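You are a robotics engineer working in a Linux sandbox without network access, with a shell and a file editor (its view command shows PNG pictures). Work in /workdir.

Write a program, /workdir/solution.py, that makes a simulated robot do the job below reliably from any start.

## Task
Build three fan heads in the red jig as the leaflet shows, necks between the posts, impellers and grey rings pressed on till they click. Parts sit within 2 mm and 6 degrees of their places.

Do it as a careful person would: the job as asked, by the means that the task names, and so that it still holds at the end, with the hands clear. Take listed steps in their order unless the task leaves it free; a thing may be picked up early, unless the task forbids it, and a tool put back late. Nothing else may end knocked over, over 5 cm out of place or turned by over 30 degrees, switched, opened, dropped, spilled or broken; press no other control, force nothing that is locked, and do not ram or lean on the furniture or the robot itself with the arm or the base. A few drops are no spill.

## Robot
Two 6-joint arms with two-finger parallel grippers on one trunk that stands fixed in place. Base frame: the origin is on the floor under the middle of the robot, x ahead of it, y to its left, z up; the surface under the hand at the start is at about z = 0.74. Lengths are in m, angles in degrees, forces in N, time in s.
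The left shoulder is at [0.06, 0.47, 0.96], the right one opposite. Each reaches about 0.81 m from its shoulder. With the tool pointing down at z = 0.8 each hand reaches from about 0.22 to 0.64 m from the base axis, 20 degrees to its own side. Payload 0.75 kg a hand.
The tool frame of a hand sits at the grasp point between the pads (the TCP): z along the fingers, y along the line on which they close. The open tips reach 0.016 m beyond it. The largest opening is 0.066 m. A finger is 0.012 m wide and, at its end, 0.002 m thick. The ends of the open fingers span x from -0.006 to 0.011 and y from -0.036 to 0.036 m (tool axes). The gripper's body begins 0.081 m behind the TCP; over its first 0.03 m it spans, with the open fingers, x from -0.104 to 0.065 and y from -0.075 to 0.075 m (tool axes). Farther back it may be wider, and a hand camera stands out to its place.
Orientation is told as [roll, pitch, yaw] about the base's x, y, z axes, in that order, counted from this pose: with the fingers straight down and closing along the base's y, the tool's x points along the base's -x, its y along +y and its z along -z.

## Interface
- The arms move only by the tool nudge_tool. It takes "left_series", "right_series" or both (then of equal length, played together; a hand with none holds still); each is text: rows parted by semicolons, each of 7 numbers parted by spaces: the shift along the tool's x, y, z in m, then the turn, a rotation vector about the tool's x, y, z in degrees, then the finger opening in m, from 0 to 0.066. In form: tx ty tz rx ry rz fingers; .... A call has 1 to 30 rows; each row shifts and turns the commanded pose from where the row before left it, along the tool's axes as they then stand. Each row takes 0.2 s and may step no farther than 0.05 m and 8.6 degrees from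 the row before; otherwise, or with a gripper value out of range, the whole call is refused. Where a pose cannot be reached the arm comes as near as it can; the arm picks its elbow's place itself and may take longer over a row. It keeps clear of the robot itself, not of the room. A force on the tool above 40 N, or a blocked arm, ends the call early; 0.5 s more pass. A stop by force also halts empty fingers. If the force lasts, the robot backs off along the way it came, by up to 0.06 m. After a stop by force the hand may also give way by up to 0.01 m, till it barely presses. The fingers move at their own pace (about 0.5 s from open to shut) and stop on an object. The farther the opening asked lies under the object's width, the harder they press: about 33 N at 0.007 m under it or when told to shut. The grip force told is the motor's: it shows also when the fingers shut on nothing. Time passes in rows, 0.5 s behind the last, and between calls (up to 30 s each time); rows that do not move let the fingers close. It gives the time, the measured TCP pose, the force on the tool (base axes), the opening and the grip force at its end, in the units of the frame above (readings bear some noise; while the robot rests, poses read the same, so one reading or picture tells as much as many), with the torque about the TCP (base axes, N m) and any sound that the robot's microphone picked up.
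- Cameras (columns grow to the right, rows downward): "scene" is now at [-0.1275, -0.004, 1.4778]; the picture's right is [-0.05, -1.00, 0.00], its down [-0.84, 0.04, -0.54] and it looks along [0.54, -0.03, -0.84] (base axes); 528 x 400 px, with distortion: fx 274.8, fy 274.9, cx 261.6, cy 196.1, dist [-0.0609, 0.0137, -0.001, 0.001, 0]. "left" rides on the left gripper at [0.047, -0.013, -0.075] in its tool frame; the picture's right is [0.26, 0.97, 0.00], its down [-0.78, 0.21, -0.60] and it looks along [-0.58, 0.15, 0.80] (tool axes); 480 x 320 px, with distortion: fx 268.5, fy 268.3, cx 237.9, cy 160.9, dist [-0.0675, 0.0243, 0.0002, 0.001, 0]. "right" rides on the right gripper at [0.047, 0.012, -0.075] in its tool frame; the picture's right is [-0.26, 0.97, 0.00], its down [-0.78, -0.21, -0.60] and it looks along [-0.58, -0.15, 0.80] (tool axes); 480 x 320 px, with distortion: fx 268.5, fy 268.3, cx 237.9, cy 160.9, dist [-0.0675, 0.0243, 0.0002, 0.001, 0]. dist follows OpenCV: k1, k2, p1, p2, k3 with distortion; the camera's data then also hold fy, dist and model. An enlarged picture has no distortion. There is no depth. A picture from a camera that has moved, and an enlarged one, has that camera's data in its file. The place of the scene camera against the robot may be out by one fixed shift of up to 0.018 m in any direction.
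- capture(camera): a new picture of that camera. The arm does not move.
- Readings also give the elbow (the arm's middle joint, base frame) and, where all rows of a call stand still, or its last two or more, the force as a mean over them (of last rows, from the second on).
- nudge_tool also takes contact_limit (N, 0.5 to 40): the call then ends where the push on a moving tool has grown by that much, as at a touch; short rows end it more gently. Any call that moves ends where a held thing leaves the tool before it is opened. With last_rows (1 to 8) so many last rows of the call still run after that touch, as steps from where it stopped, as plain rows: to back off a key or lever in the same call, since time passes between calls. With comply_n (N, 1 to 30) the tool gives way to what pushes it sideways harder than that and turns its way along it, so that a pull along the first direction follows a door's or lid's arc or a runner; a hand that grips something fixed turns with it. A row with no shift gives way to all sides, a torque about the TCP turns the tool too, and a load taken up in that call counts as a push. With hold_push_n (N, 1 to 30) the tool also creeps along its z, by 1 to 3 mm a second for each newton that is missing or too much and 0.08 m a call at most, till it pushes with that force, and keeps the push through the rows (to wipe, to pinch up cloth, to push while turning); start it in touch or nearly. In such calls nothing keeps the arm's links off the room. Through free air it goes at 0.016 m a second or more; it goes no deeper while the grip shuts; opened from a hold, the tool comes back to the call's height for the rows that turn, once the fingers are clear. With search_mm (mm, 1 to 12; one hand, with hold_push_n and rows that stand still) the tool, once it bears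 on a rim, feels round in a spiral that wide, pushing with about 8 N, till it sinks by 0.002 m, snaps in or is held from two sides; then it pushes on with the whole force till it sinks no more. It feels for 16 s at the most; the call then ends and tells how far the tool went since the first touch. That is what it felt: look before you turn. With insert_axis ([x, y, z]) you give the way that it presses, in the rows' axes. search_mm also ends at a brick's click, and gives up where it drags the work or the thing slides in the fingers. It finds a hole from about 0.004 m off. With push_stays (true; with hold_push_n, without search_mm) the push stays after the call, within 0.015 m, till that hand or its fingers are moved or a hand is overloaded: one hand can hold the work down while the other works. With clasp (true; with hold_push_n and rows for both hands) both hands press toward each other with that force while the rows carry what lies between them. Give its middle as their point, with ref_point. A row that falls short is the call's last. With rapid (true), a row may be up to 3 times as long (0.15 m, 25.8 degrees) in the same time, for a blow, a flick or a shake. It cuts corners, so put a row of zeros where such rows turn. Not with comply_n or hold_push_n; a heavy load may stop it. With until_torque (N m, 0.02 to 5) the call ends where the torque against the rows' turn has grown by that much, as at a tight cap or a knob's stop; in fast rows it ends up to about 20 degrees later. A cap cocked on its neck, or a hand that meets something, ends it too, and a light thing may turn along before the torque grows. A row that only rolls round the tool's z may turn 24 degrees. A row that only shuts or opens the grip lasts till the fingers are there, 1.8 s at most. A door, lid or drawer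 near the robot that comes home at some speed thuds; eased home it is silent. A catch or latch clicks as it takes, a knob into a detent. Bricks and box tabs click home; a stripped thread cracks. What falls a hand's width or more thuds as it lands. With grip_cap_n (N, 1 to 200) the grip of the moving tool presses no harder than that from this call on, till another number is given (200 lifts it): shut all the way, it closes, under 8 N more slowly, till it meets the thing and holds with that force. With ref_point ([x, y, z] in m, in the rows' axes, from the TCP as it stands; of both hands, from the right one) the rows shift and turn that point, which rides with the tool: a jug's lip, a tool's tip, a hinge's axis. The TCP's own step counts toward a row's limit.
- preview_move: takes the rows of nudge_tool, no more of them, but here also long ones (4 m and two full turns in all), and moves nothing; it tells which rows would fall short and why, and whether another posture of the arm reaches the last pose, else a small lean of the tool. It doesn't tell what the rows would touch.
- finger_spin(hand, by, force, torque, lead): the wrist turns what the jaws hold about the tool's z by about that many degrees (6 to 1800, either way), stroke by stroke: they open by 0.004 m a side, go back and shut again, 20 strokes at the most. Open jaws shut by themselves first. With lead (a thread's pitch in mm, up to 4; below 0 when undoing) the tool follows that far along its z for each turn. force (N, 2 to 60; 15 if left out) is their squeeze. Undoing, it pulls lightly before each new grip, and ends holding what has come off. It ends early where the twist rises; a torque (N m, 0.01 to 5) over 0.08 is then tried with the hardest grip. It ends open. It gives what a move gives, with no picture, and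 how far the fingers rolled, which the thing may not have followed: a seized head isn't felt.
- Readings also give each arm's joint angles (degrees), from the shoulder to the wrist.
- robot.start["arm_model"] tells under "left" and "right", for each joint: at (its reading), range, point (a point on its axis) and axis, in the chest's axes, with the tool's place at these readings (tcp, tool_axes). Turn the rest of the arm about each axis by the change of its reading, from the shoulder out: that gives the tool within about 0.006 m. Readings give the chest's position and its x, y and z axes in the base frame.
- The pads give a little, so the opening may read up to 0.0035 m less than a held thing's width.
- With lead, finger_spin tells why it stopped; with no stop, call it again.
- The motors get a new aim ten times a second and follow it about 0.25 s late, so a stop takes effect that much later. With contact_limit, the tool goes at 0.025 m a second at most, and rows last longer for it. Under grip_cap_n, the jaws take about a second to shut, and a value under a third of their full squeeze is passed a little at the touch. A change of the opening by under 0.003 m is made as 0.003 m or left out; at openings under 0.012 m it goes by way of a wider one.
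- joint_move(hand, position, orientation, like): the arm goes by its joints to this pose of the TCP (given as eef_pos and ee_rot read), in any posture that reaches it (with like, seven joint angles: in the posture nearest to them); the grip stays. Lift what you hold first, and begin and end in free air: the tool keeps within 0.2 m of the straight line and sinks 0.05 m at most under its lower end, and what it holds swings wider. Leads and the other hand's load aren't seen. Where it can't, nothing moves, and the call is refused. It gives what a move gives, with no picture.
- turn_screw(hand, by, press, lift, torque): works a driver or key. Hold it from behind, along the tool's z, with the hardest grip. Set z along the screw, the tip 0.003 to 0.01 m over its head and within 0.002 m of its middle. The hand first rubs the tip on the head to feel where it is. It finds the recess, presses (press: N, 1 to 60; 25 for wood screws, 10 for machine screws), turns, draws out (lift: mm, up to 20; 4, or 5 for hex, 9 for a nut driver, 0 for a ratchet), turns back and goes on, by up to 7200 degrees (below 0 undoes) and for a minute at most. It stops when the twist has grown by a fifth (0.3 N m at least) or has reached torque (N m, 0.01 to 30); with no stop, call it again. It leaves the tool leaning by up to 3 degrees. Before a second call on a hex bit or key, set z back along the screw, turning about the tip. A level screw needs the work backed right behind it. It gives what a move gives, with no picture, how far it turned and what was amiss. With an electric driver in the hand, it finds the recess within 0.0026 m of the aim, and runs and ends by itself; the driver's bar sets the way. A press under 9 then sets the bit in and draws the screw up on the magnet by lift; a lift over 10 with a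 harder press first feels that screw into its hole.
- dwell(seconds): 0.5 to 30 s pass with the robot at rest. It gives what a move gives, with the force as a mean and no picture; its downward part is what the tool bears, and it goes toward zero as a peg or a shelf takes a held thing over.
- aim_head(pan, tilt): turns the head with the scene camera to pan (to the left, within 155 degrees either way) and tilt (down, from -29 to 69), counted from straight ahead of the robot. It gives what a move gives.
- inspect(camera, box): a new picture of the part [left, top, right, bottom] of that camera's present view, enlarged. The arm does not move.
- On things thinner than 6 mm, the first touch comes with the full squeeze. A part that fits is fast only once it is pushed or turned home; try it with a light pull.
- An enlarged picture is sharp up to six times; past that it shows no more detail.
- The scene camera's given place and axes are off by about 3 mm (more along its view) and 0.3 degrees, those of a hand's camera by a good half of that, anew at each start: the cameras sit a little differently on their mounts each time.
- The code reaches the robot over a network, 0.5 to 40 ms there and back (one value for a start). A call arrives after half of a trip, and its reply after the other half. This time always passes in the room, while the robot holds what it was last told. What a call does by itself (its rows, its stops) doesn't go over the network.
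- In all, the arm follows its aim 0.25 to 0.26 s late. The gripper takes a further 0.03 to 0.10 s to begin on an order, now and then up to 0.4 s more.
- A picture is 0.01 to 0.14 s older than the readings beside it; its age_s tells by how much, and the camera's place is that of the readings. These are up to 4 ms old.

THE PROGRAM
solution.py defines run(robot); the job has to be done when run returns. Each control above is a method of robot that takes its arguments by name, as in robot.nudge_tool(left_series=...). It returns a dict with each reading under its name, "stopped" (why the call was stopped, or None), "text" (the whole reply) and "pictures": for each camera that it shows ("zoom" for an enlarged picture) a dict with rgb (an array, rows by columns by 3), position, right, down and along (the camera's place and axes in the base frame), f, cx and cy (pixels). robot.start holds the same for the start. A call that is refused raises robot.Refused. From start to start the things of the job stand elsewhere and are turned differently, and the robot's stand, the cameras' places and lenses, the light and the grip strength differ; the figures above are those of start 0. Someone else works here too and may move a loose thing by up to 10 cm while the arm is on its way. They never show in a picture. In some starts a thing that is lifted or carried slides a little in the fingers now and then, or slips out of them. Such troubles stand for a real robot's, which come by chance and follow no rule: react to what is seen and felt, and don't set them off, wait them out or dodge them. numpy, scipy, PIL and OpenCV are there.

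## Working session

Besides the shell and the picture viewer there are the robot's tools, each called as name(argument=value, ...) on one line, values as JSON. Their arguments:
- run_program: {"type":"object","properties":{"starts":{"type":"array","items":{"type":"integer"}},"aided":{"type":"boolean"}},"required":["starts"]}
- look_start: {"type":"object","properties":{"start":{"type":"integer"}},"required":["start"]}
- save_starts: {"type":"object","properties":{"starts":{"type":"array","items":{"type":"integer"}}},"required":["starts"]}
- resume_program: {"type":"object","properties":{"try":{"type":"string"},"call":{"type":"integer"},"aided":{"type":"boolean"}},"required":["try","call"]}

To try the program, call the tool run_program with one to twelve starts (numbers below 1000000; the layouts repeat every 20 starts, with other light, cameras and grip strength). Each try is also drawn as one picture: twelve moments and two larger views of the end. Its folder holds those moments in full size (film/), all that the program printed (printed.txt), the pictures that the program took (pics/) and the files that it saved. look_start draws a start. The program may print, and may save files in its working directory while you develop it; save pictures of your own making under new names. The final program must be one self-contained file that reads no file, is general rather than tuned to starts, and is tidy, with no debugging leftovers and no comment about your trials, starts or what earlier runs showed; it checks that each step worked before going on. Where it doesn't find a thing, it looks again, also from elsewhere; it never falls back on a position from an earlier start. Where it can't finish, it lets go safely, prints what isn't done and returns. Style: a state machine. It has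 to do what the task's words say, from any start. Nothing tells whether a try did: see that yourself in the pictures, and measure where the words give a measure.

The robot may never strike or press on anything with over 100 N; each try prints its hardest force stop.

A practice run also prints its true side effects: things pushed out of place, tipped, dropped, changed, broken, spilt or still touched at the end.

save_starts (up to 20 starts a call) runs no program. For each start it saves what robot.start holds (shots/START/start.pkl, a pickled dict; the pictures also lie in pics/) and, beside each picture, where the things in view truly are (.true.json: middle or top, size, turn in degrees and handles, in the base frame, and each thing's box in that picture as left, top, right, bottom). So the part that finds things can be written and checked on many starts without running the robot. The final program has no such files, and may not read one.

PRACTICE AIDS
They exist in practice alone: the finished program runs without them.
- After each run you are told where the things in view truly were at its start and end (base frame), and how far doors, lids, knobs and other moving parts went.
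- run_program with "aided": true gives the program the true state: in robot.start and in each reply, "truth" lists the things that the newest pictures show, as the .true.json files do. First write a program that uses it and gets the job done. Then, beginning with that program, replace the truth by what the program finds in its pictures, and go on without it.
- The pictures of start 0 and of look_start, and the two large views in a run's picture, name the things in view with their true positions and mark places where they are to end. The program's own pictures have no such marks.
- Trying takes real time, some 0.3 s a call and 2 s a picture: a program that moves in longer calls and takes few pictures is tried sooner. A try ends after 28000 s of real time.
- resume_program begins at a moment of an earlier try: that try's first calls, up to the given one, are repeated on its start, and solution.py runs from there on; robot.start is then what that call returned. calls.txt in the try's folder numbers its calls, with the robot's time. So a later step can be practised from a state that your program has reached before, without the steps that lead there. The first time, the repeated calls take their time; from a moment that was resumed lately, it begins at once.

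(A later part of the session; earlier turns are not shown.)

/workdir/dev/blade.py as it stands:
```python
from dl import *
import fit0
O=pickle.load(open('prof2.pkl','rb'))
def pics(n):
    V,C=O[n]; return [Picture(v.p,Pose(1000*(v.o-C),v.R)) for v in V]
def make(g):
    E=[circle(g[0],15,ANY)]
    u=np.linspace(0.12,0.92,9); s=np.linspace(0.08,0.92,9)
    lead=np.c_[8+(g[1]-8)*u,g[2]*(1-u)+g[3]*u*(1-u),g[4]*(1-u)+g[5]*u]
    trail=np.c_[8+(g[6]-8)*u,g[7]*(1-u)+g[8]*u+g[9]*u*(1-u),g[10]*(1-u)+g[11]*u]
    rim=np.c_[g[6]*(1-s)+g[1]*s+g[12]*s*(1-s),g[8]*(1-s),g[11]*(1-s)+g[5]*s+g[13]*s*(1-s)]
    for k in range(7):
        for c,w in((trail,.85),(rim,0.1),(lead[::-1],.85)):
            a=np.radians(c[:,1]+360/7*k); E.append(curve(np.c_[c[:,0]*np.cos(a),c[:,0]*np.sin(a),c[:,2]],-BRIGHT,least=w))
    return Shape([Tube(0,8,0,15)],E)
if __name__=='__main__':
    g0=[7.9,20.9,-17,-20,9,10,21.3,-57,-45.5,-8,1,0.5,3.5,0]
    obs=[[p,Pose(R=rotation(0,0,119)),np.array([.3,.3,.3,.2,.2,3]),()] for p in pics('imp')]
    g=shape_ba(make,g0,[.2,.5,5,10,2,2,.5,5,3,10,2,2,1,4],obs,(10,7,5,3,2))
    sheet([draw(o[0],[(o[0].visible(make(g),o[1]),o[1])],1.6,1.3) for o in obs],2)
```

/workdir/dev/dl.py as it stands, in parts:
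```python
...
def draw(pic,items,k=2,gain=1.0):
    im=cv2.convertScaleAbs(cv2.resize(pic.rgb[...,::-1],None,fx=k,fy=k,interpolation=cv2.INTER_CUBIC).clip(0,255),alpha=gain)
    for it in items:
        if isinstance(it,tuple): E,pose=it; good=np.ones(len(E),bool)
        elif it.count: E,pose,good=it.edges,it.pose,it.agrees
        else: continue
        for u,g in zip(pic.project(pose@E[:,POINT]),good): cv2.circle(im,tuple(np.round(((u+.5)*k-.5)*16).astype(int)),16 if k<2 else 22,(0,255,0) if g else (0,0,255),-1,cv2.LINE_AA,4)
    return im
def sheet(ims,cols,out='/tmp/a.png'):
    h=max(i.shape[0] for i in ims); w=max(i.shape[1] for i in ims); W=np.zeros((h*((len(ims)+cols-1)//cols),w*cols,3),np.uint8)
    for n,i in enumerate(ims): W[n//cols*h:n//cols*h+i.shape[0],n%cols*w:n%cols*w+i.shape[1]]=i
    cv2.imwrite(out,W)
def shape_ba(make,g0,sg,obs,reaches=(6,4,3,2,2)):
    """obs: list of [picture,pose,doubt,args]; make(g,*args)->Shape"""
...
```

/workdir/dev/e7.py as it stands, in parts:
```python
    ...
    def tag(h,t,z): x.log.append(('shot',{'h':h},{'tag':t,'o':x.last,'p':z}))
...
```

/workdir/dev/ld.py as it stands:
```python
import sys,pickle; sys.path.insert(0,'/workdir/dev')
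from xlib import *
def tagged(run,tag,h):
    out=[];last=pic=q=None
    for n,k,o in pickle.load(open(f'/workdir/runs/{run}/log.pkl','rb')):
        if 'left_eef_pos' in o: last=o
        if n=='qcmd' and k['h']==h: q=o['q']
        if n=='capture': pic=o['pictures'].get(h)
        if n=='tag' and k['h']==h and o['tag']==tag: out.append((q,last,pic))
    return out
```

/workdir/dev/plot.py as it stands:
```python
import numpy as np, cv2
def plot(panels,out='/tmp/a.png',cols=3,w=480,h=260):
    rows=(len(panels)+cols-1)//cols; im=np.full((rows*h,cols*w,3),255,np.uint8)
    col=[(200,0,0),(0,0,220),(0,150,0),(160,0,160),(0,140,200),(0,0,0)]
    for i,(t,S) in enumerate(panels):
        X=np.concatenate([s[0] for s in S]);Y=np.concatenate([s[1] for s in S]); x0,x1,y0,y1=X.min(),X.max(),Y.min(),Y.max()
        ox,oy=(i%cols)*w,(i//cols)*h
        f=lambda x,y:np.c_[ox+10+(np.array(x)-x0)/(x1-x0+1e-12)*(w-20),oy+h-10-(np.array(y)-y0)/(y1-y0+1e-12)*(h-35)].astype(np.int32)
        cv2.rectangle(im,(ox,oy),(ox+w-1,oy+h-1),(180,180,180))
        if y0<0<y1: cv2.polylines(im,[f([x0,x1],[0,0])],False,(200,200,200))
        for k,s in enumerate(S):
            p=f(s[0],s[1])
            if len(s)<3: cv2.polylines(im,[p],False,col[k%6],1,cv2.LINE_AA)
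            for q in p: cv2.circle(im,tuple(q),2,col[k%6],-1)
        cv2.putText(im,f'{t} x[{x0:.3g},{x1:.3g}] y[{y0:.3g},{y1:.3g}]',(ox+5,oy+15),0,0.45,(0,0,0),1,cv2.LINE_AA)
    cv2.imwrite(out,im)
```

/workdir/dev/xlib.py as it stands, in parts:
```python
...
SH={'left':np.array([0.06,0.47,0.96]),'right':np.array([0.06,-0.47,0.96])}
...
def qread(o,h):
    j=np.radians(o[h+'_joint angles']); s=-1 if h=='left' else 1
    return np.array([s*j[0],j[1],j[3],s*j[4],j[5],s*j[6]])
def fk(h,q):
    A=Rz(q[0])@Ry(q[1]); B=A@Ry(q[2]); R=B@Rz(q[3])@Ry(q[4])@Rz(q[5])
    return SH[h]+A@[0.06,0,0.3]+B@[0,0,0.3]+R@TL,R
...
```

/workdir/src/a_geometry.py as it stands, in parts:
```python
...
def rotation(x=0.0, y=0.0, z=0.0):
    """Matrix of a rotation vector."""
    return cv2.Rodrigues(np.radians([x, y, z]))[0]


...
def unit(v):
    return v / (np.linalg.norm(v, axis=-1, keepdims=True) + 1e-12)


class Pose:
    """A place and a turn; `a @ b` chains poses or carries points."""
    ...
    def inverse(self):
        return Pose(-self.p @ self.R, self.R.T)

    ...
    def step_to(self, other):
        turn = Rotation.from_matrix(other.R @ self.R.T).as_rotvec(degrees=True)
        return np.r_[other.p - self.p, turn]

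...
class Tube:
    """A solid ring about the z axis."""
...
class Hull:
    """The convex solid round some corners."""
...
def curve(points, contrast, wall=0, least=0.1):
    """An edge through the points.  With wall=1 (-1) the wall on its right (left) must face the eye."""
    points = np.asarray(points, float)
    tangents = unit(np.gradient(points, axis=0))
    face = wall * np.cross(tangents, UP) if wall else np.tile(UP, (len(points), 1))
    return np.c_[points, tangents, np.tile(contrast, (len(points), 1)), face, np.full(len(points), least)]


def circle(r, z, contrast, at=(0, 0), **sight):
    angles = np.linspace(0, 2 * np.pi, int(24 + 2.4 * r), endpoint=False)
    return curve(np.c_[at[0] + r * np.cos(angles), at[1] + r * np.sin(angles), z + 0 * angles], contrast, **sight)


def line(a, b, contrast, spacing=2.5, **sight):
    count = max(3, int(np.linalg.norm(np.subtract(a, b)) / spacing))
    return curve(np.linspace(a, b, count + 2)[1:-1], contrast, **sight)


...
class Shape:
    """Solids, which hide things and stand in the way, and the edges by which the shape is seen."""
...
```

View /tmp/a.png

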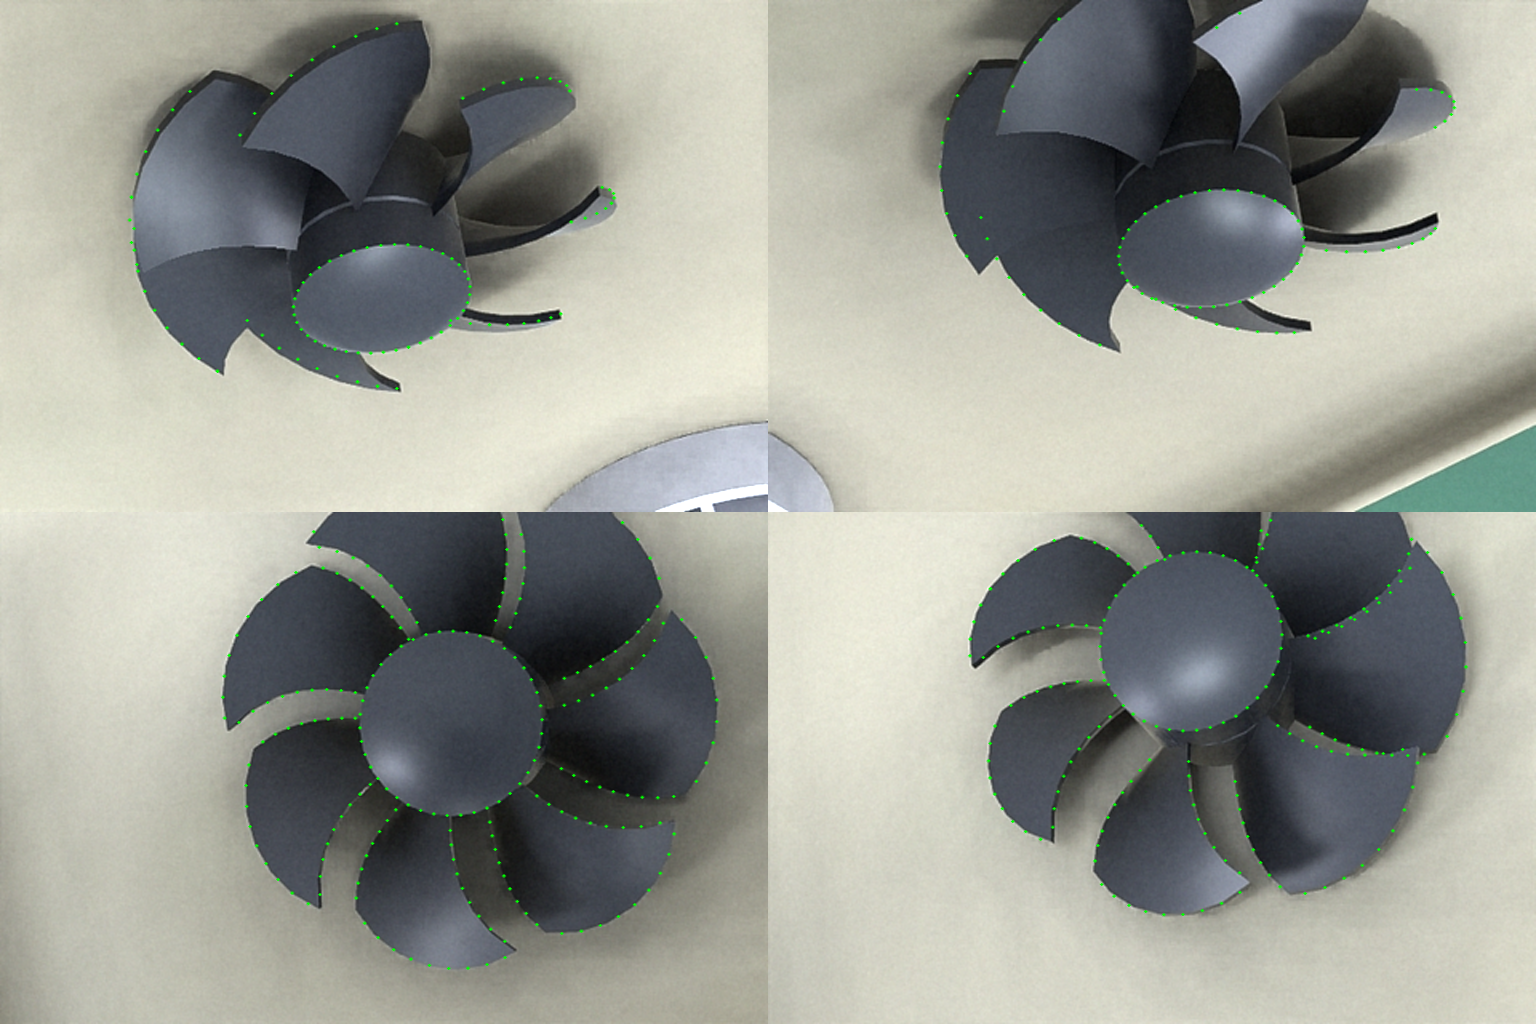

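```bash
cd /workdir/dev; cat > circ.py <<'E'
from blade import *
spec={'barrel':([(28.5,36,1),(25.5,35.4,-1),(23.3,31,-1),(23.3,5.5,-1)],[Tube(23.3,28.5,5.5,31),Tube(25.5,28.5,0,35.4)]),
'grille':([(25,17,1),(28,12,1),(23.4,17,-1),(12,12,1),(9.2,11.2,-1)],[Tube(23.4,28,0,12),Tube(23.4,25,12,17),Tube(9.2,12,0,11.2)]),
'ring':([(28.4,12,1),(21.8,11.3,-1),(22.8,12,-1),(21.8,5.3,-1)],[Tube(21.8,28.4,5.3,11.3)]),
'motor':([(8.4,20,0),(9,19.4,0),(3.6,21.2,2),(0.7,29,0)],[Tube(0,9,0,19.4),Tube(0,1.5,20,27)]),
'carr':([(16.5,16,1),(15.1,16,-1),(25,8,1),(23.3,8,-1)],[Tube(23.3,25,0,8),Tube(0,16.5,0,15)])}
ims=[]
for n,(cs,so) in spec.items():
    def make(g):
        E=[]
        for (r,z,c),(a,b) in zip(cs,g.reshape(-1,2)):
            e=circle(r,z,-BLUE if c==2 else c*BRIGHT); e[:,:2]*=a/r; e[:,2]=b; E.append(e)
        return Shape(so,E)
    obs=[[p,Pose(),np.array([.3,.3,.15,.1,.1,1]),()] for p in pics(n)]
    import io,contextlib
    with contextlib.redirect_stdout(io.StringIO()): g=shape_ba(make,np.ravel([c[:2] for c in cs]),[.3,.01]+[.3,.5]*(len(cs)-1),obs,(2.5,2,2))
    print(n,g)
    o=obs[-2]; ims.append(draw(o[0],[Fit(o[0],make(g),o[1],[1,1,1,1,1,1])],1))
    o=obs[1]; ims.append(draw(o[0],[Fit(o[0],make(g),o[1],[1,1,1,1,1,1])],1))
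sheet(ims,3)
E
python3 circ.py
```

```text
barrel [28.68 36.   25.57 35.63 23.36 30.86 23.66  5.63]
grille [25.23 17.   28.08 11.83 23.44 16.94 12.01 11.79  9.19 11.26]
ring [28.48 12.   21.85 11.46 22.89 12.52 21.89  5.21]
motor [ 8.37 20.    8.98 19.39  3.58 20.98  0.7  28.95]
carr [16.5  16.   15.13 15.98 24.98  7.89 23.12  7.89]
```

View /tmp/a.png

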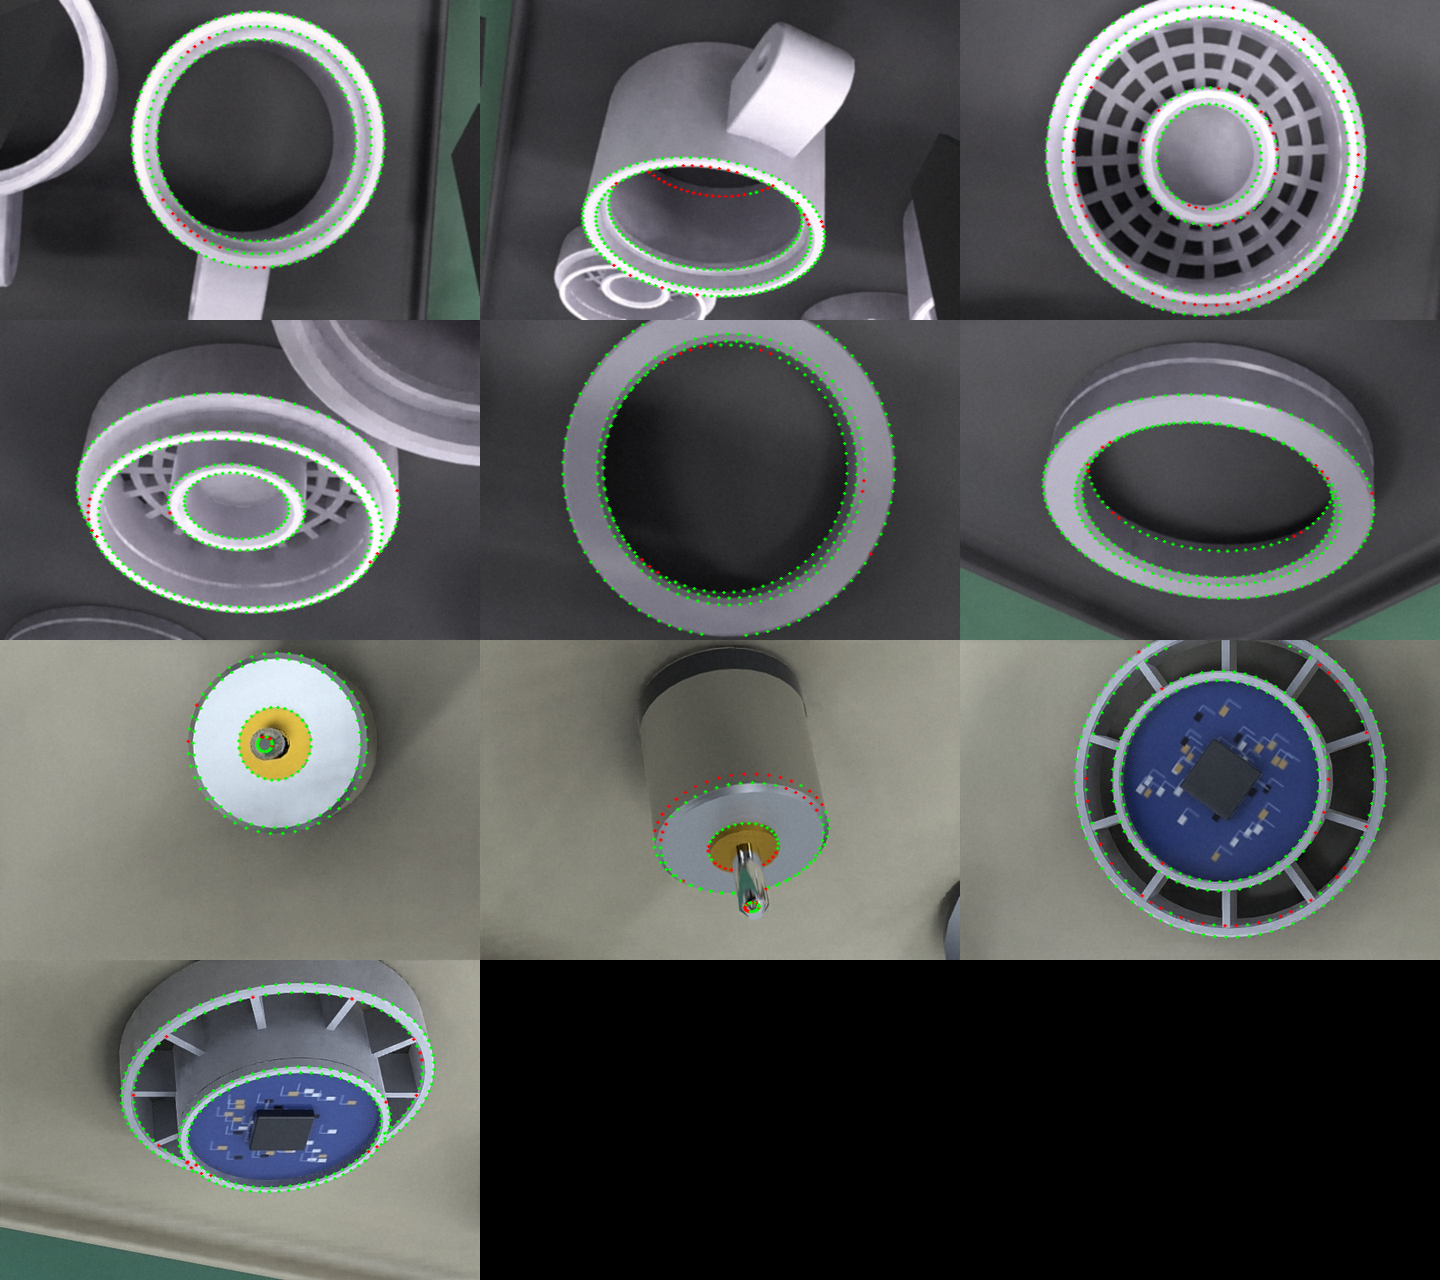

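```bash
cd /workdir/src; cat > b_shapes.py <<'E'


# ---------------------------------------------------------------- the things
# The world's origin is the middle seat of the jig, on the plate; x runs away from the posts.
# A part's origin is the middle of its foot.

JIG_HEIGHT = 748.0
MAT, TRAY = -8.0, -4.0
SEATS = [Pose((0, y, 0)) for y in (95, 0, -95)]


def jig_shape():
    solids, edges = [box((-61.85, 45.15), (-145.1, 145.1), (MAT, 0))], []
    corners = np.array([(45.15, -145.1, 0), (45.15, 145.1, 0), (-61.85, 145.1, 0), (-61.85, -145.1, 0)])
    for a, b in zip(corners, np.roll(corners, -1, axis=0)):
        edges += [line(a, b, RED, 4, wall=-1, least=0.02), line(a - 8.3 * UP, b - 8.3 * UP, RED, 4, wall=1)]
    edges += [circle(5.0, 1.4, -RED, (x, y)) for x in (34.2, -47.8) for y in (-47.55, 47.55)]
    for seat in SEATS:
        y = seat.p[1]
        edges += [circle(33.5, 3.95, BRIGHT, (0, y), wall=1, least=0.25)[::2],
                  circle(29.15, 3.0, -BRIGHT, (0, y), wall=-1, least=0.25)[::2]]
        solids += [box((-52, -36), (y + side * 9.5, y + side * 15.5), (0, 36.5)) for side in (-1, 1)]
    return Shape(solids, edges)


def blade_edges():
    u = np.linspace(0.1, 0.9, 8)
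    bow = u * (1 - u)
    lower = 8 + 13 * u, -54.9 + 8.3 * u - 14.4 * bow, 1.85 - 0.3 * u
    rim = 21 - 0.2 * u + 6.5 * bow, -46.6 * (1 - u), 1.6 + 9.3 * u
    upper = 20.8 - 12.8 * u, -19.7 * u - 15.5 * bow, 10.9 - 0.4 * u
    return [curve(np.c_[r * np.cos(np.radians(a + turn)), r * np.sin(np.radians(a + turn)), z], -BRIGHT, least=least)
            for turn in np.arange(7) * 360 / 7 for (r, a, z), least in ((lower, 0.85), (rim, 0.1), (upper, 0.85))]


def finger_edge(side, opening, back, front, outer):
    """A point of a finger's front or rear edge, inside or outside, that far back from its tip."""
    x = 8.3 + 0.19 * back if front else -1.4 - 0.36 * back
    y = min(2.7 + 0.48 * back, 27.5) if outer else 0.1 * back
    return np.array([x, side * (opening / 2 + y), 16 - back])


def gripper_shape(opening):
    solids, edges = [], []
    for side in (-1, 1):
        corners = [finger_edge(side, opening, back, front, outer)
                   for back in (0, 52, 70) for front in (0, 1) for outer in (0, 1)]
        bulge = [finger_edge(side, opening, back, 1, outer) + (10, 0, 0) for back in (62, 80) for outer in (0, 1)]
        solids += [Hull(corners), Hull(corners[4:] + bulge)]
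        for a, b, spacing in (((0, 1, 1), (30, 1, 1), 1.5), ((0, 0, 0), (0, 1, 0), 1), ((45, 0, 0), (0, 0, 0), 2)):
            edges.append(line(finger_edge(side, opening, *a), finger_edge(side, opening, *b),
                              side * BRIGHT, spacing, least=-1))
    return Shape(solids, edges)


def gripper_skin(opening):
    """Points on those faces of the gripper that can meet something."""
    points = [np.linspace(finger_edge(side, opening, back, 0, outer), finger_edge(side, opening, back, 1, outer), 5)
              for side in (-1, 1) for outer in (0, 1) for back in np.arange(0, 8.1, 0.6) ** 2]
    points += [np.linspace((x, -y, z), (x, y, z), y // 3)
               for x, y, z in ((-104, 22, -94), (-114, 22, -120), (-85, 22, -100), (-25, 75, -73), (-45, 15, -85))]
    return np.vstack(points)


class Kind:
    """One kind of part.

    grip: radius and height at which the fingertips take it.  seated: the height of its foot in the
    finished head.  mouth: the height of its foot where it begins to engage.  period: the angle after
    which it looks the same, 0 if it is round.
    """

    def __init__(self, name, solids, edges, grip, seated, mouth, period=0, clicks=False):
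        self.name, self.shape, self.period, self.clicks = name, Shape(solids, edges), period, clicks
        self.grip_radius, self.grip_height = grip
        self.seated, self.mouth = seated, mouth
        self.radius = max(solid.outer for solid in solids if isinstance(solid, Tube))
        self.height = max(solid.top for solid in solids if isinstance(solid, Tube))
        self.opening = min(66.0, 2 * self.grip_radius + 12)


JIG = jig_shape()
GRILLE = Kind("rear grille", [Tube(23.4, 28, 0, 12), Tube(23.4, 25.1, 12, 17), Tube(9.2, 12, 0, 11.3)],
              [circle(28.05, 11.9, BRIGHT), circle(25.2, 17, BRIGHT), circle(23.45, 17, -BRIGHT),
               circle(12, 11.9, BRIGHT), circle(9.2, 11.3, -BRIGHT)],
              grip=(28, 8.5), seated=0, mouth=4)
MOTOR = Kind("motor", [Tube(0, 9, 0, 19.4), Tube(0, 1.5, 20, 28)],
             [circle(8.4, 20, ANY), circle(9, 19.4, ANY), circle(3.6, 21, -BLUE), circle(0.7, 29, ANY)[::2]],
             grip=(9, 14), seated=3, mouth=12)
IMPELLER = Kind("impeller", [Tube(0, 7.9, 0, 15), Tube(0, 22, 0, 1.7)], [circle(7.9, 15, ANY)] + blade_edges(),
                grip=(8, 13.3), seated=24.5, mouth=32, period=360 / 7, clicks=True)
BARREL = Kind("barrel", [Tube(23.35, 28.5, 5.5, 31), Tube(25.55, 28.5, 0, 35.6), box((-50.5, -28), (-9, 9), (10, 26))],
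              [circle(28.6, 36, BRIGHT), circle(25.55, 35.6, -BRIGHT), circle(23.35, 30.9, -BRIGHT),
               circle(23.35, 5.5, -BRIGHT)[::2], line((-28, 9, 26), (-44, 9, 26), BRIGHT, 1),
               line((-44, -9, 26), (-28, -9, 26), BRIGHT, 1)],
              grip=(28.5, 28), seated=12, mouth=17, period=360)
CARRIER = Kind("circuit board carrier", [Tube(23.15, 25, 0, 7.9), Tube(0, 16.5, 0, 15.2)],
               [circle(25, 7.9, BRIGHT), circle(23.15, 7.9, -BRIGHT), circle(16.5, 16, BRIGHT),
                circle(15.15, 16, -BRIGHT)],
               grip=(16.5, 12.5), seated=43, mouth=48)
RING = Kind("grey ring", [Tube(21.85, 28.45, 5.2, 11.4), Tube(25.5, 28.45, 0, 11.8)],
            [circle(28.45, 12, BRIGHT), circle(21.85, 11.4, -BRIGHT), circle(21.85, 5.2, ANY)[::2]],
            grip=(28.4, 7.5), seated=48, mouth=51, clicks=True)
LEAFLET_ORDER = (GRILLE, MOTOR, IMPELLER, BARREL, CARRIER, RING)
E
cd ../dev; cat > an9.py <<'E'
from ld import *
from plot import plot
D=[]
for run in('006_start0','009_start0'):
  prev={}
  for n,k,o in pickle.load(open(f'/workdir/runs/{run}/log.pkl','rb')):
    if 'left_eef_pos' in o: last=o
    if n=='qcmd':
        h=k['h']; q=qread(last,h)
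        if h in prev and abs(o['q']-q).max()<0.1: p=fk(h,q)[0]-SH[h]; D.append(np.r_[np.degrees(q-o['q']),np.degrees(o['q']-prev[h]),np.hypot(*p[:2]),run=='009_start0'])
        prev[h]=o['q']
D=np.array(D); D=D[np.abs(D[:,6:12]).max(1)>1]
pan=[(f'lag{j+1} vs dq',[(np.clip(D[m,6+j],-15,15),np.clip(D[m,j],-3.5,3.5),0) for m in(D[:,13]==0,D[:,13]==1)]) for j in range(6)]
pan+=[(f'lag{j+1} vs reach',[(D[m,12],D[m,j],0) for m in(D[:,6+j]>1,D[:,6+j]<-1)]) for j in (1,2,4)]
plot(pan,h=280)
E
python3 an9.py
```

```text
(no output)
```

View /tmp/a.png

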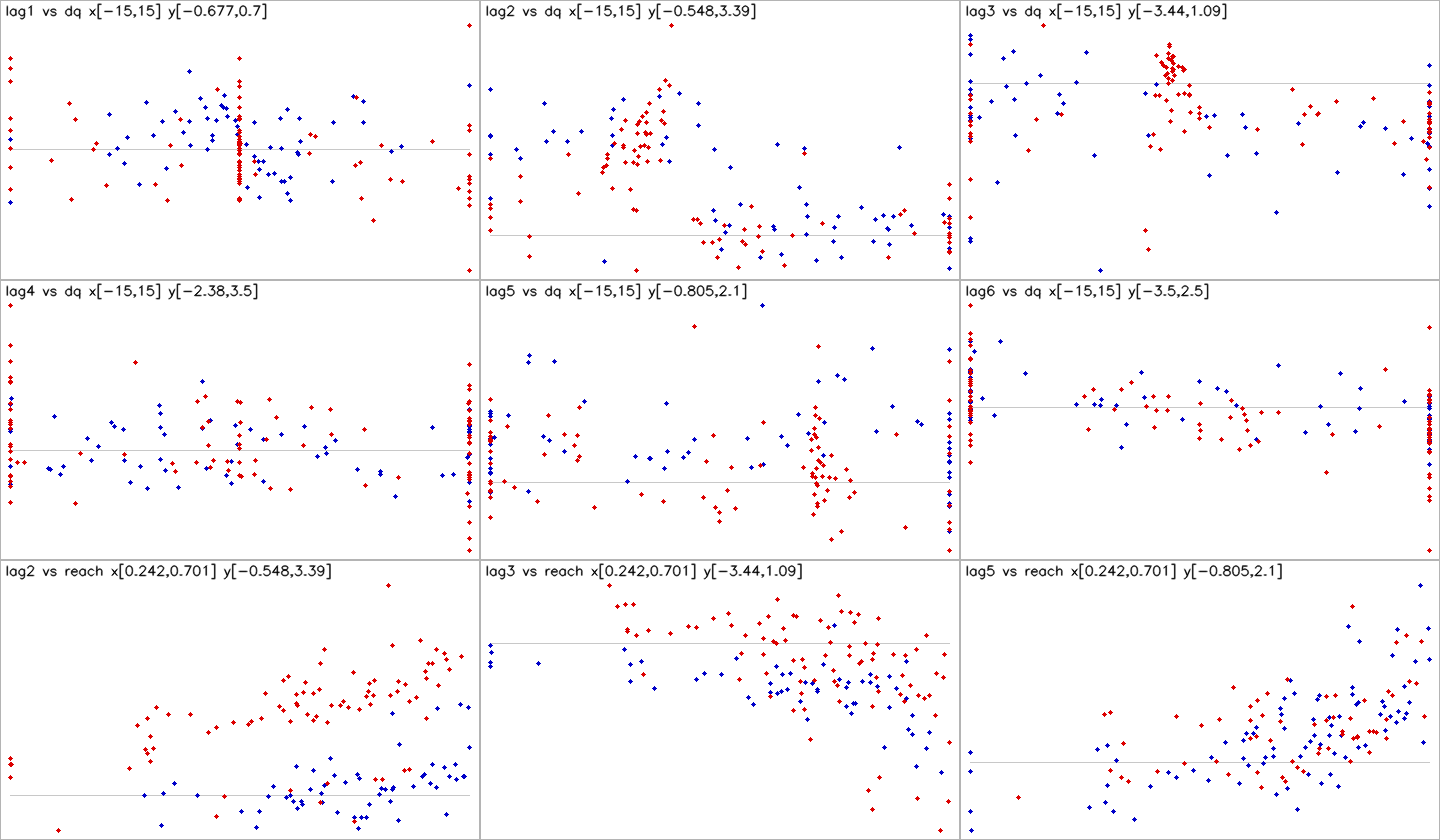

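```bash
cd /workdir/src; cat > d_arm.py <<'E'


# ---------------------------------------------------------------- the arms

FINGERS_DOWN = np.diag([-1.0, 1.0, -1.0])


def leaning(heading, tilt):
    """Tool axes with the fingers pointing down and toward the heading, the camera on top."""
    return rotation(z=heading) @ rotation(y=-tilt) @ FINGERS_DOWN @ rotation(z=180)


class Arm:
    """One arm: where its tool truly is, and how to get it elsewhere on soft, sticky joints."""

    def __init__(self, robot, name):
        self.robot, self.name = robot, name
        self.side = 1 if name == "left" else -1
        self.shoulder = np.array([60.0, 470.0 * self.side, 960.0])
        place = np.array([47.0, -12.45 * self.side, -75.0])
        along = unit(np.array([0, 0, -9.6]) - place)
        right = unit(np.cross(along, UP))
        self.mount = Pose(place, np.c_[right, np.cross(along, right), along])
        self.base, self.offsets, self.drift = Pose(), np.zeros(6), Pose()
        self.read(robot.start)
        self.command, self.opening, self.in_step = self.joints.copy(), 66.0, False

    # -- kinematics

    def forward(self, q):
        upper = rotation(z=q[0]) @ rotation(y=q[1])
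        fore = upper @ rotation(y=q[2])
        R = fore @ rotation(z=q[3]) @ rotation(y=q[4]) @ rotation(z=q[5])
        return Pose(self.shoulder + upper @ (60, 0, 300) + fore @ (0, 0, 300) + R @ (0, 0, 199.8), R)

    def backward(self, pose):
        wrist = pose @ (0, 0, -199.8) - self.shoulder
        upper, crook = np.hypot(60, 300), np.arctan2(60, 300)
        bend = np.arccos(np.clip((wrist @ wrist - upper ** 2 - 300 ** 2) / (2 * upper * 300), -1, 1))
        lift = np.arctan2(np.hypot(*wrist[:2]), wrist[2]) - np.arctan2(300 * np.sin(bend), upper + 300 * np.cos(bend))
        q = np.degrees([np.arctan2(wrist[1], wrist[0]), lift - crook, bend + crook])
        M = (rotation(z=q[0]) @ rotation(y=q[1] + q[2])).T @ pose.R
        return np.r_[q, np.degrees([np.arctan2(M[1, 2], M[0, 2]), np.arccos(np.clip(M[2, 2], -1, 1)),
                                    np.arctan2(M[2, 1], -M[2, 0])])]

    def tool_at(self, q):
        return self.drift @ self.base @ self.forward(q + self.offsets)

    def joints_for(self, tool):
        return self.backward((self.drift @ self.base).inverse() @ tool) - self.offsets

    @property
    def tool(self):
        return self.tool_at(self.joints)

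    def jacobian(self, frame):
        """How a frame that rides on the tool shifts and turns with each joint."""
        here = self.tool @ frame
        return np.transpose([here.step_to(self.tool_at(self.joints + step) @ frame) for step in 0.01 * np.eye(6)]) / 0.01

    # -- talking to the robot

    def read(self, reply):
        R = Rotation.from_euler("xyz", reply[self.name + "_ee_rot"], degrees=True).as_matrix() @ FINGERS_DOWN
        self.joints = self.backward(Pose(1000 * np.array(reply[self.name + "_eef_pos"]), R))
        self.width = 1000 * reply[self.name + "_width"]
        self.force = np.array(reply.get(self.name + "_mean force", reply[self.name + "_wrist_force"]))
        self.reply = reply

    def jump(self, q):
        """Commands the joints outright, which also puts our record of the command in step with the robot's."""
        pose = self.forward(q)
        angles = Rotation.from_matrix(pose.R @ FINGERS_DOWN).as_euler("xyz", degrees=True)
        like = [-self.side * q[0], q[1], 0.0, q[2], -self.side * q[3], q[4], -self.side * q[5]]
        self.read(self.robot.joint_move(hand=self.name, position=(pose.p / 1000).tolist(),
                                        orientation=angles.tolist(), like=[float(angle) for angle in like]))
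        self.command, self.in_step = q.copy(), not self.reply["stopped"]

    def drive(self, *path, opening=None, rest=0, pace=45.0, **options):
        """Commands the joints along straight legs, at pace mm a row."""
        self.opening = self.opening if opening is None else opening
        rows, q, pose = [], self.command, self.forward(self.command)
        for goal in path:
            spans = [self.forward(q + (goal - q) * u) for u in np.linspace(0, 1, 9)]
            steps = np.array([a.step_to(b) for a, b in zip(spans, spans[1:])])
            count = max(np.linalg.norm(steps[:, :3], axis=1).max() / pace, np.linalg.norm(steps[:, 3:], axis=1).max() / 8)
            for u in np.linspace(0, 1, int(8 * count) + 2)[1:]:
                after = self.forward(q + (goal - q) * u)
                rows.append(Pose().step_to(pose.inverse() @ after))
                pose = after
            q = goal
        rows += [np.zeros(6)] * rest
        for first in range(0, len(rows), 30):
            series = "; ".join(" ".join("%.7f" % v for v in (*row[:3] / 1000, *row[3:], self.opening / 1000))
                               for row in rows[first:first + 30])
            self.read(self.robot.nudge_tool(**{self.name + "_series": series}, **options))
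            if self.reply["stopped"]:
                self.command, self.in_step = self.joints.copy(), False
                return
        self.command = q.copy()
E
cd ../dev; cat > log.py <<'E'


import pickle, time
np.set_printoptions(linewidth=200, suppress=True, precision=2)
LOG = []
class Logged:
    def __init__(s, r): s.r = r; s.start = r.start; s.Refused = r.Refused; LOG.append(('start', {}, r.start))
    def __getattr__(s, n):
        def f(**k):
            o = getattr(s.r, n)(**k); LOG.append((n, k, o)); return o
        return f
def note(tag, **k): LOG.append(('note', tag, k))
def save(): pickle.dump(LOG, open('log.pkl', 'wb'))
E
cat > x1.py <<'E'
def run(robot):
    robot=Logged(robot); rng=np.random.default_rng(0)
    A=[Arm(robot,h) for h in('left','right')]
    for a in A: a.jump(a.backward(Pose((300,470*a.side,1000),leaning(30*a.side,10))))
    for a in A:
        def Q(p,t=30,dh=22):
            hd=np.degrees(np.arctan2(p[1]-a.shoulder[1],p[0]-60)); return a.backward(Pose(p,leaning(hd+a.side*dh,t)))
        def go(tag,*path,**k):
            a.drive(*path,**k); note(tag,h=a.name,cmd=a.command,q=a.joints,F=a.force,txt=a.reply['stopped'])
        for i in range(25):
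            r=rng.uniform(430,665); an=np.radians(rng.uniform(-50,0)*a.side); p=a.shoulder+[r*np.cos(an),r*np.sin(an),0]; p[2]=930
            go('over',Q(p)); p[2]=860; go('down',Q(p),rest=1); p[2]=845; go('down2',Q(p),rest=1); p[2]=930; go('up',Q(p))
        p=np.array([540,a.side*25,880.]); q0=Q(p); go('over',q0); a.jump(q0); note('jump',h=a.name,cmd=a.command,q=a.joints)
        d=np.zeros(6)
        for i in range(160):
            d=0.85*d+rng.normal(0,1,6)*[.15,.4,.25,.35,.35,.35]*(rng.random(6)<0.6)
            go('small',q0+d)
        a.jump(a.backward(Pose((300,470*a.side,1000),leaning(30*a.side,10))))
    save()
E
cat > mk.sh <<'E'
#!/bin/sh
cd /workdir; cat src/[a-m]_*.py dev/log.py "$@" > solution.py
E
chmod +x mk.sh; ./mk.sh dev/x1.py
```

```text
(no output)
```

run_program(starts=[1,2], aided=true)

```text
start 1: the program ran to its end; ended at 483 s after 528 calls; force stops 0; side effects: none; picture: runs/010_start1/film.png
truly, at the start (base frame, m): rear grille middle [0.562, 0.202, 0.752], turned -76.0 degrees; small motor middle [0.447, -0.298, 0.758], turned 38.0 degrees; head barrel middle [0.473, 0.198, 0.762], turned -92.0 degrees; circuit board carrier middle [0.601, -0.286, 0.752], turned 172.0 degrees; rear grille middle [0.557, 0.296, 0.752], turned -53.0 degrees; small motor middle [0.453, -0.388, 0.758], turned 47.0 degrees; head barrel middle [0.467, 0.287, 0.762], turned -87.0 degrees; circuit board carrier middle [0.608, -0.376, 0.752], turned -9.0 degrees; rear grille middle [0.549, 0.384, 0.752], turned 115.0 degrees; small motor middle [0.46, -0.48, 0.758], turned -60.0 degrees; head barrel middle [0.458, 0.374, 0.762], turned -81.0 degrees; circuit board carrier middle [0.612, -0.464, 0.752], turned -63.0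 degrees; black impeller middle [0.515, -0.296, 0.752], turned 99.0 degrees; grey front ring middle [0.648, 0.214, 0.75], turned -116.0 degrees; black impeller middle [0.526, -0.384, 0.752], turned 167.0 degrees; grey front ring middle [0.64, 0.3, 0.75], turned -91.0 degrees
truly, at the end (base frame, m): rear grille middle [0.562, 0.202, 0.752], turned -76.0 degrees; small motor middle [0.447, -0.298, 0.758], turned 38.0 degrees; head barrel middle [0.473, 0.198, 0.762], turned -92.0 degrees; circuit board carrier middle [0.601, -0.286, 0.752], turned 172.0 degrees; rear grille middle [0.557, 0.296, 0.752], turned -53.0 degrees; small motor middle [0.453, -0.388, 0.758], turned 47.0 degrees; head barrel middle [0.467, 0.287, 0.762], turned -87.0 degrees; circuit board carrier middle [0.608, -0.376, 0.752], turned -9.0 degrees; rear grille middle [0.549, 0.384, 0.752], turned 115.0 degrees; small motor middle [0.46, -0.48, 0.758], turned -60.0 degrees; head barrel middle [0.458, 0.374, 0.762], turned -81.0 degrees; circuit board carrier middle [0.612, -0.464, 0.752], turned -63.0 degrees; black impeller middle [0.515, -0.296, 0.752], turned 99.0 degrees; grey front ring middle [0.648, 0.214, 0.75], turned -116.0 degrees; black impeller middle [0.526, -0.384, 0.752], turned 167.0 degrees; grey front ring middle [0.64, 0.3, 0.75], turned -91.0 degrees

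start 2: the program ran to its end; ended at 487 s after 528 calls; force stops 0; side effects: none; picture: runs/010_start2/film.png
truly, at the start (base frame, m): rear grille middle [0.5, 0.26, 0.752], turned -99.0 degrees; small motor middle [0.469, -0.235, 0.758], turned 32.0 degrees; head barrel middle [0.417, 0.292, 0.762], turned -116.0 degrees; circuit board carrier middle [0.624, -0.238, 0.752], turned 166.0 degrees; rear grille middle [0.534, 0.348, 0.752], turned -77.0 degrees; small motor middle [0.466, -0.324, 0.758], turned 41.0 degrees; head barrel middle [0.447, 0.376, 0.762], turned -111.0 degrees; circuit board carrier middle [0.621, -0.328, 0.752], turned -15.0 degrees; rear grille middle [0.562, 0.431, 0.752], turned 92.0 degrees; small motor middle [0.464, -0.416, 0.758], turned -66.0 degrees; head barrel middle [0.475, 0.459, 0.762], turned -105.0 degrees; circuit board carrier middle [0.616, -0.416, 0.752], turned -68.0 degrees; black impeller middle [0.537, -0.239, 0.752], turned 93.0 degrees; grey front ring middle [0.584, 0.236, 0.75], turned -139.0 degrees; black impeller middle [0.539, -0.328, 0.752], turned 162.0 degrees; grey front ring middle [0.611, 0.318, 0.75], turned -115.0 degrees
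truly, at the end (base frame, m): rear grille middle [0.5, 0.26, 0.752], turned -99.0 degrees; small motor middle [0.469, -0.235, 0.758], turned 32.0 degrees; head barrel middle [0.417, 0.292, 0.762], turned -116.0 degrees; circuit board carrier middle [0.624, -0.238, 0.752], turned 166.0 degrees; rear grille middle [0.534, 0.348, 0.752], turned -77.0 degrees; small motor middle [0.466, -0.324, 0.758], turned 41.0 degrees; head barrel middle [0.447, 0.376, 0.762], turned -111.0 degrees; circuit board carrier middle [0.621, -0.328, 0.752], turned -15.0 degrees; rear grille middle [0.562, 0.431, 0.752], turned 92.0 degrees; small motor middle [0.464, -0.416, 0.758], turned -66.0 degrees; head barrel middle [0.475, 0.459, 0.762], turned -105.0 degrees; circuit board carrier middle [0.616, -0.416, 0.752], turned -68.0 degrees; black impeller middle [0.537, -0.239, 0.752], turned 93.0 degrees; grey front ring middle [0.584, 0.236, 0.75], turned -139.0 degrees; black impeller middle [0.539, -0.328, 0.752], turned 162.0 degrees; grey front ring middle [0.611, 0.318, 0.75], turned -115.0 degrees
```

```bash
cd /workdir/dev; cat > an10.py <<'E'
from dl import *
from plot import plot
N={}
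for r in('010_start1','010_start2'):
    for h in('left','right'): N[r,h]=[(t,o) for n,t,o in pickle.load(open(f'../runs/{r}/log.pkl','rb')) if n=='note' and o['h']==h]
for k,L in N.items():
    print(k)
    for tag in('over','down','down2','up','jump','small'):
        D=np.array([o['q']-o['cmd'] for t,o in L if t==tag]); print('  ',tag.ljust(6),D.mean(0),D.std(0))
pan=[]
for j in range(6):
    S=[]
    for k,L in N.items():
        D=[o for t,o in L if t=='small']; c=np.array([o['cmd'][j] for o in D]); q=np.array([o['q'][j] for o in D]); S.append((c[1:]-q[:-1],q[1:]-q[:-1],0))
    pan.append((f'dq{j+1} vs cmd-q_before',S))
L=N['010_start1','left']; D=[o for t,o in L if t=='small'][:60]
for j in range(6): pan.append((f'q{j+1}',[(np.arange(60),np.array([o[k][j] for o in D])) for k in('cmd','q')]))
plot(pan,h=330,w=520)
E
python3 an10.py
```

```text
('010_start1', 'left')
   over   [ 0.03  1.21  0.71 -0.12  0.01  0.03] [0.18 0.73 0.74 0.29 0.27 0.42]
   down   [-0.    0.45  0.2  -0.13  0.17  0.25] [0.17 0.14 0.22 0.25 0.19 0.37]
   down2  [-0.01  0.46  0.18 -0.21  0.16  0.39] [0.15 0.13 0.2  0.16 0.17 0.21]
   up     [ 0.03  1.78  1.33  0.2  -0.35 -0.45] [0.12 0.26 0.3  0.24 0.24 0.31]
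   jump   [ 0.02  0.62  1.05 -0.26 -0.01 -0.29] [0. 0. 0. 0. 0. 0.]
   small  [-0.02  1.4   0.56 -0.09  0.18 -0.01] [0.15 0.45 0.23 0.19 0.28 0.25]
('010_start1', 'right')
   over   [0.04 1.09 0.58 0.04 0.18 0.02] [0.26 0.76 0.89 0.3  0.39 0.42]
   down   [ 0.05  0.35  0.15  0.04  0.3  -0.09] [0.21 0.17 0.31 0.28 0.25 0.34]
   down2  [ 0.05  0.38  0.11  0.07  0.28 -0.19] [0.2  0.16 0.27 0.3  0.21 0.35]
   up     [ 0.06  1.82  1.1  -0.35 -0.11  0.48] [0.19 0.32 0.18 0.25 0.21 0.24]
   jump   [0.   0.64 0.73 0.02 0.3  0.22] [0. 0. 0. 0. 0. 0.]
   small  [-0.01  1.44  0.49  0.01  0.17  0.1 ] [0.17 0.46 0.24 0.18 0.27 0.21]
('010_start2', 'left')
   over   [-0.04  1.14  0.84  0.01 -0.03 -0.18] [0.19 0.74 0.86 0.21 0.34 0.32]
   down   [-0.05  0.38  0.34  0.01  0.12 -0.05] [0.15 0.21 0.41 0.3  0.26 0.4 ]
   down2  [-0.05  0.41  0.3   0.    0.12  0.  ] [0.14 0.2  0.29 0.32 0.23 0.39]
   up     [-0.01  1.74  1.36  0.26 -0.38 -0.43] [0.13 0.23 0.39 0.2  0.29 0.28]
   jump   [-0.15  0.52  1.19 -0.1   0.03 -0.29] [0. 0. 0. 0. 0. 0.]
   small  [-0.03  1.34  0.59 -0.06  0.17 -0.02] [0.15 0.48 0.25 0.18 0.28 0.22]
('010_start2', 'right')
   over   [ 0.05  1.09  0.48  0.09  0.29 -0.1 ] [0.28 0.75 0.83 0.23 0.35 0.41]
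   down   [-0.02  0.5  -0.11  0.17  0.45 -0.37] [0.21 0.24 0.32 0.29 0.25 0.42]
   down2  [-0.03  0.45  0.    0.2   0.37 -0.42] [0.19 0.18 0.3  0.28 0.25 0.35]
   up     [ 0.01  1.77  1.16 -0.25 -0.22  0.46] [0.16 0.41 0.54 0.22 0.33 0.27]
   jump   [ 0.29  0.71  0.87 -0.38  0.28  0.58] [0. 0. 0. 0. 0. 0.]
   small  [ 0.04  1.45  0.53 -0.03  0.16  0.1 ] [0.17 0.47 0.28 0.16 0.29 0.27]
```

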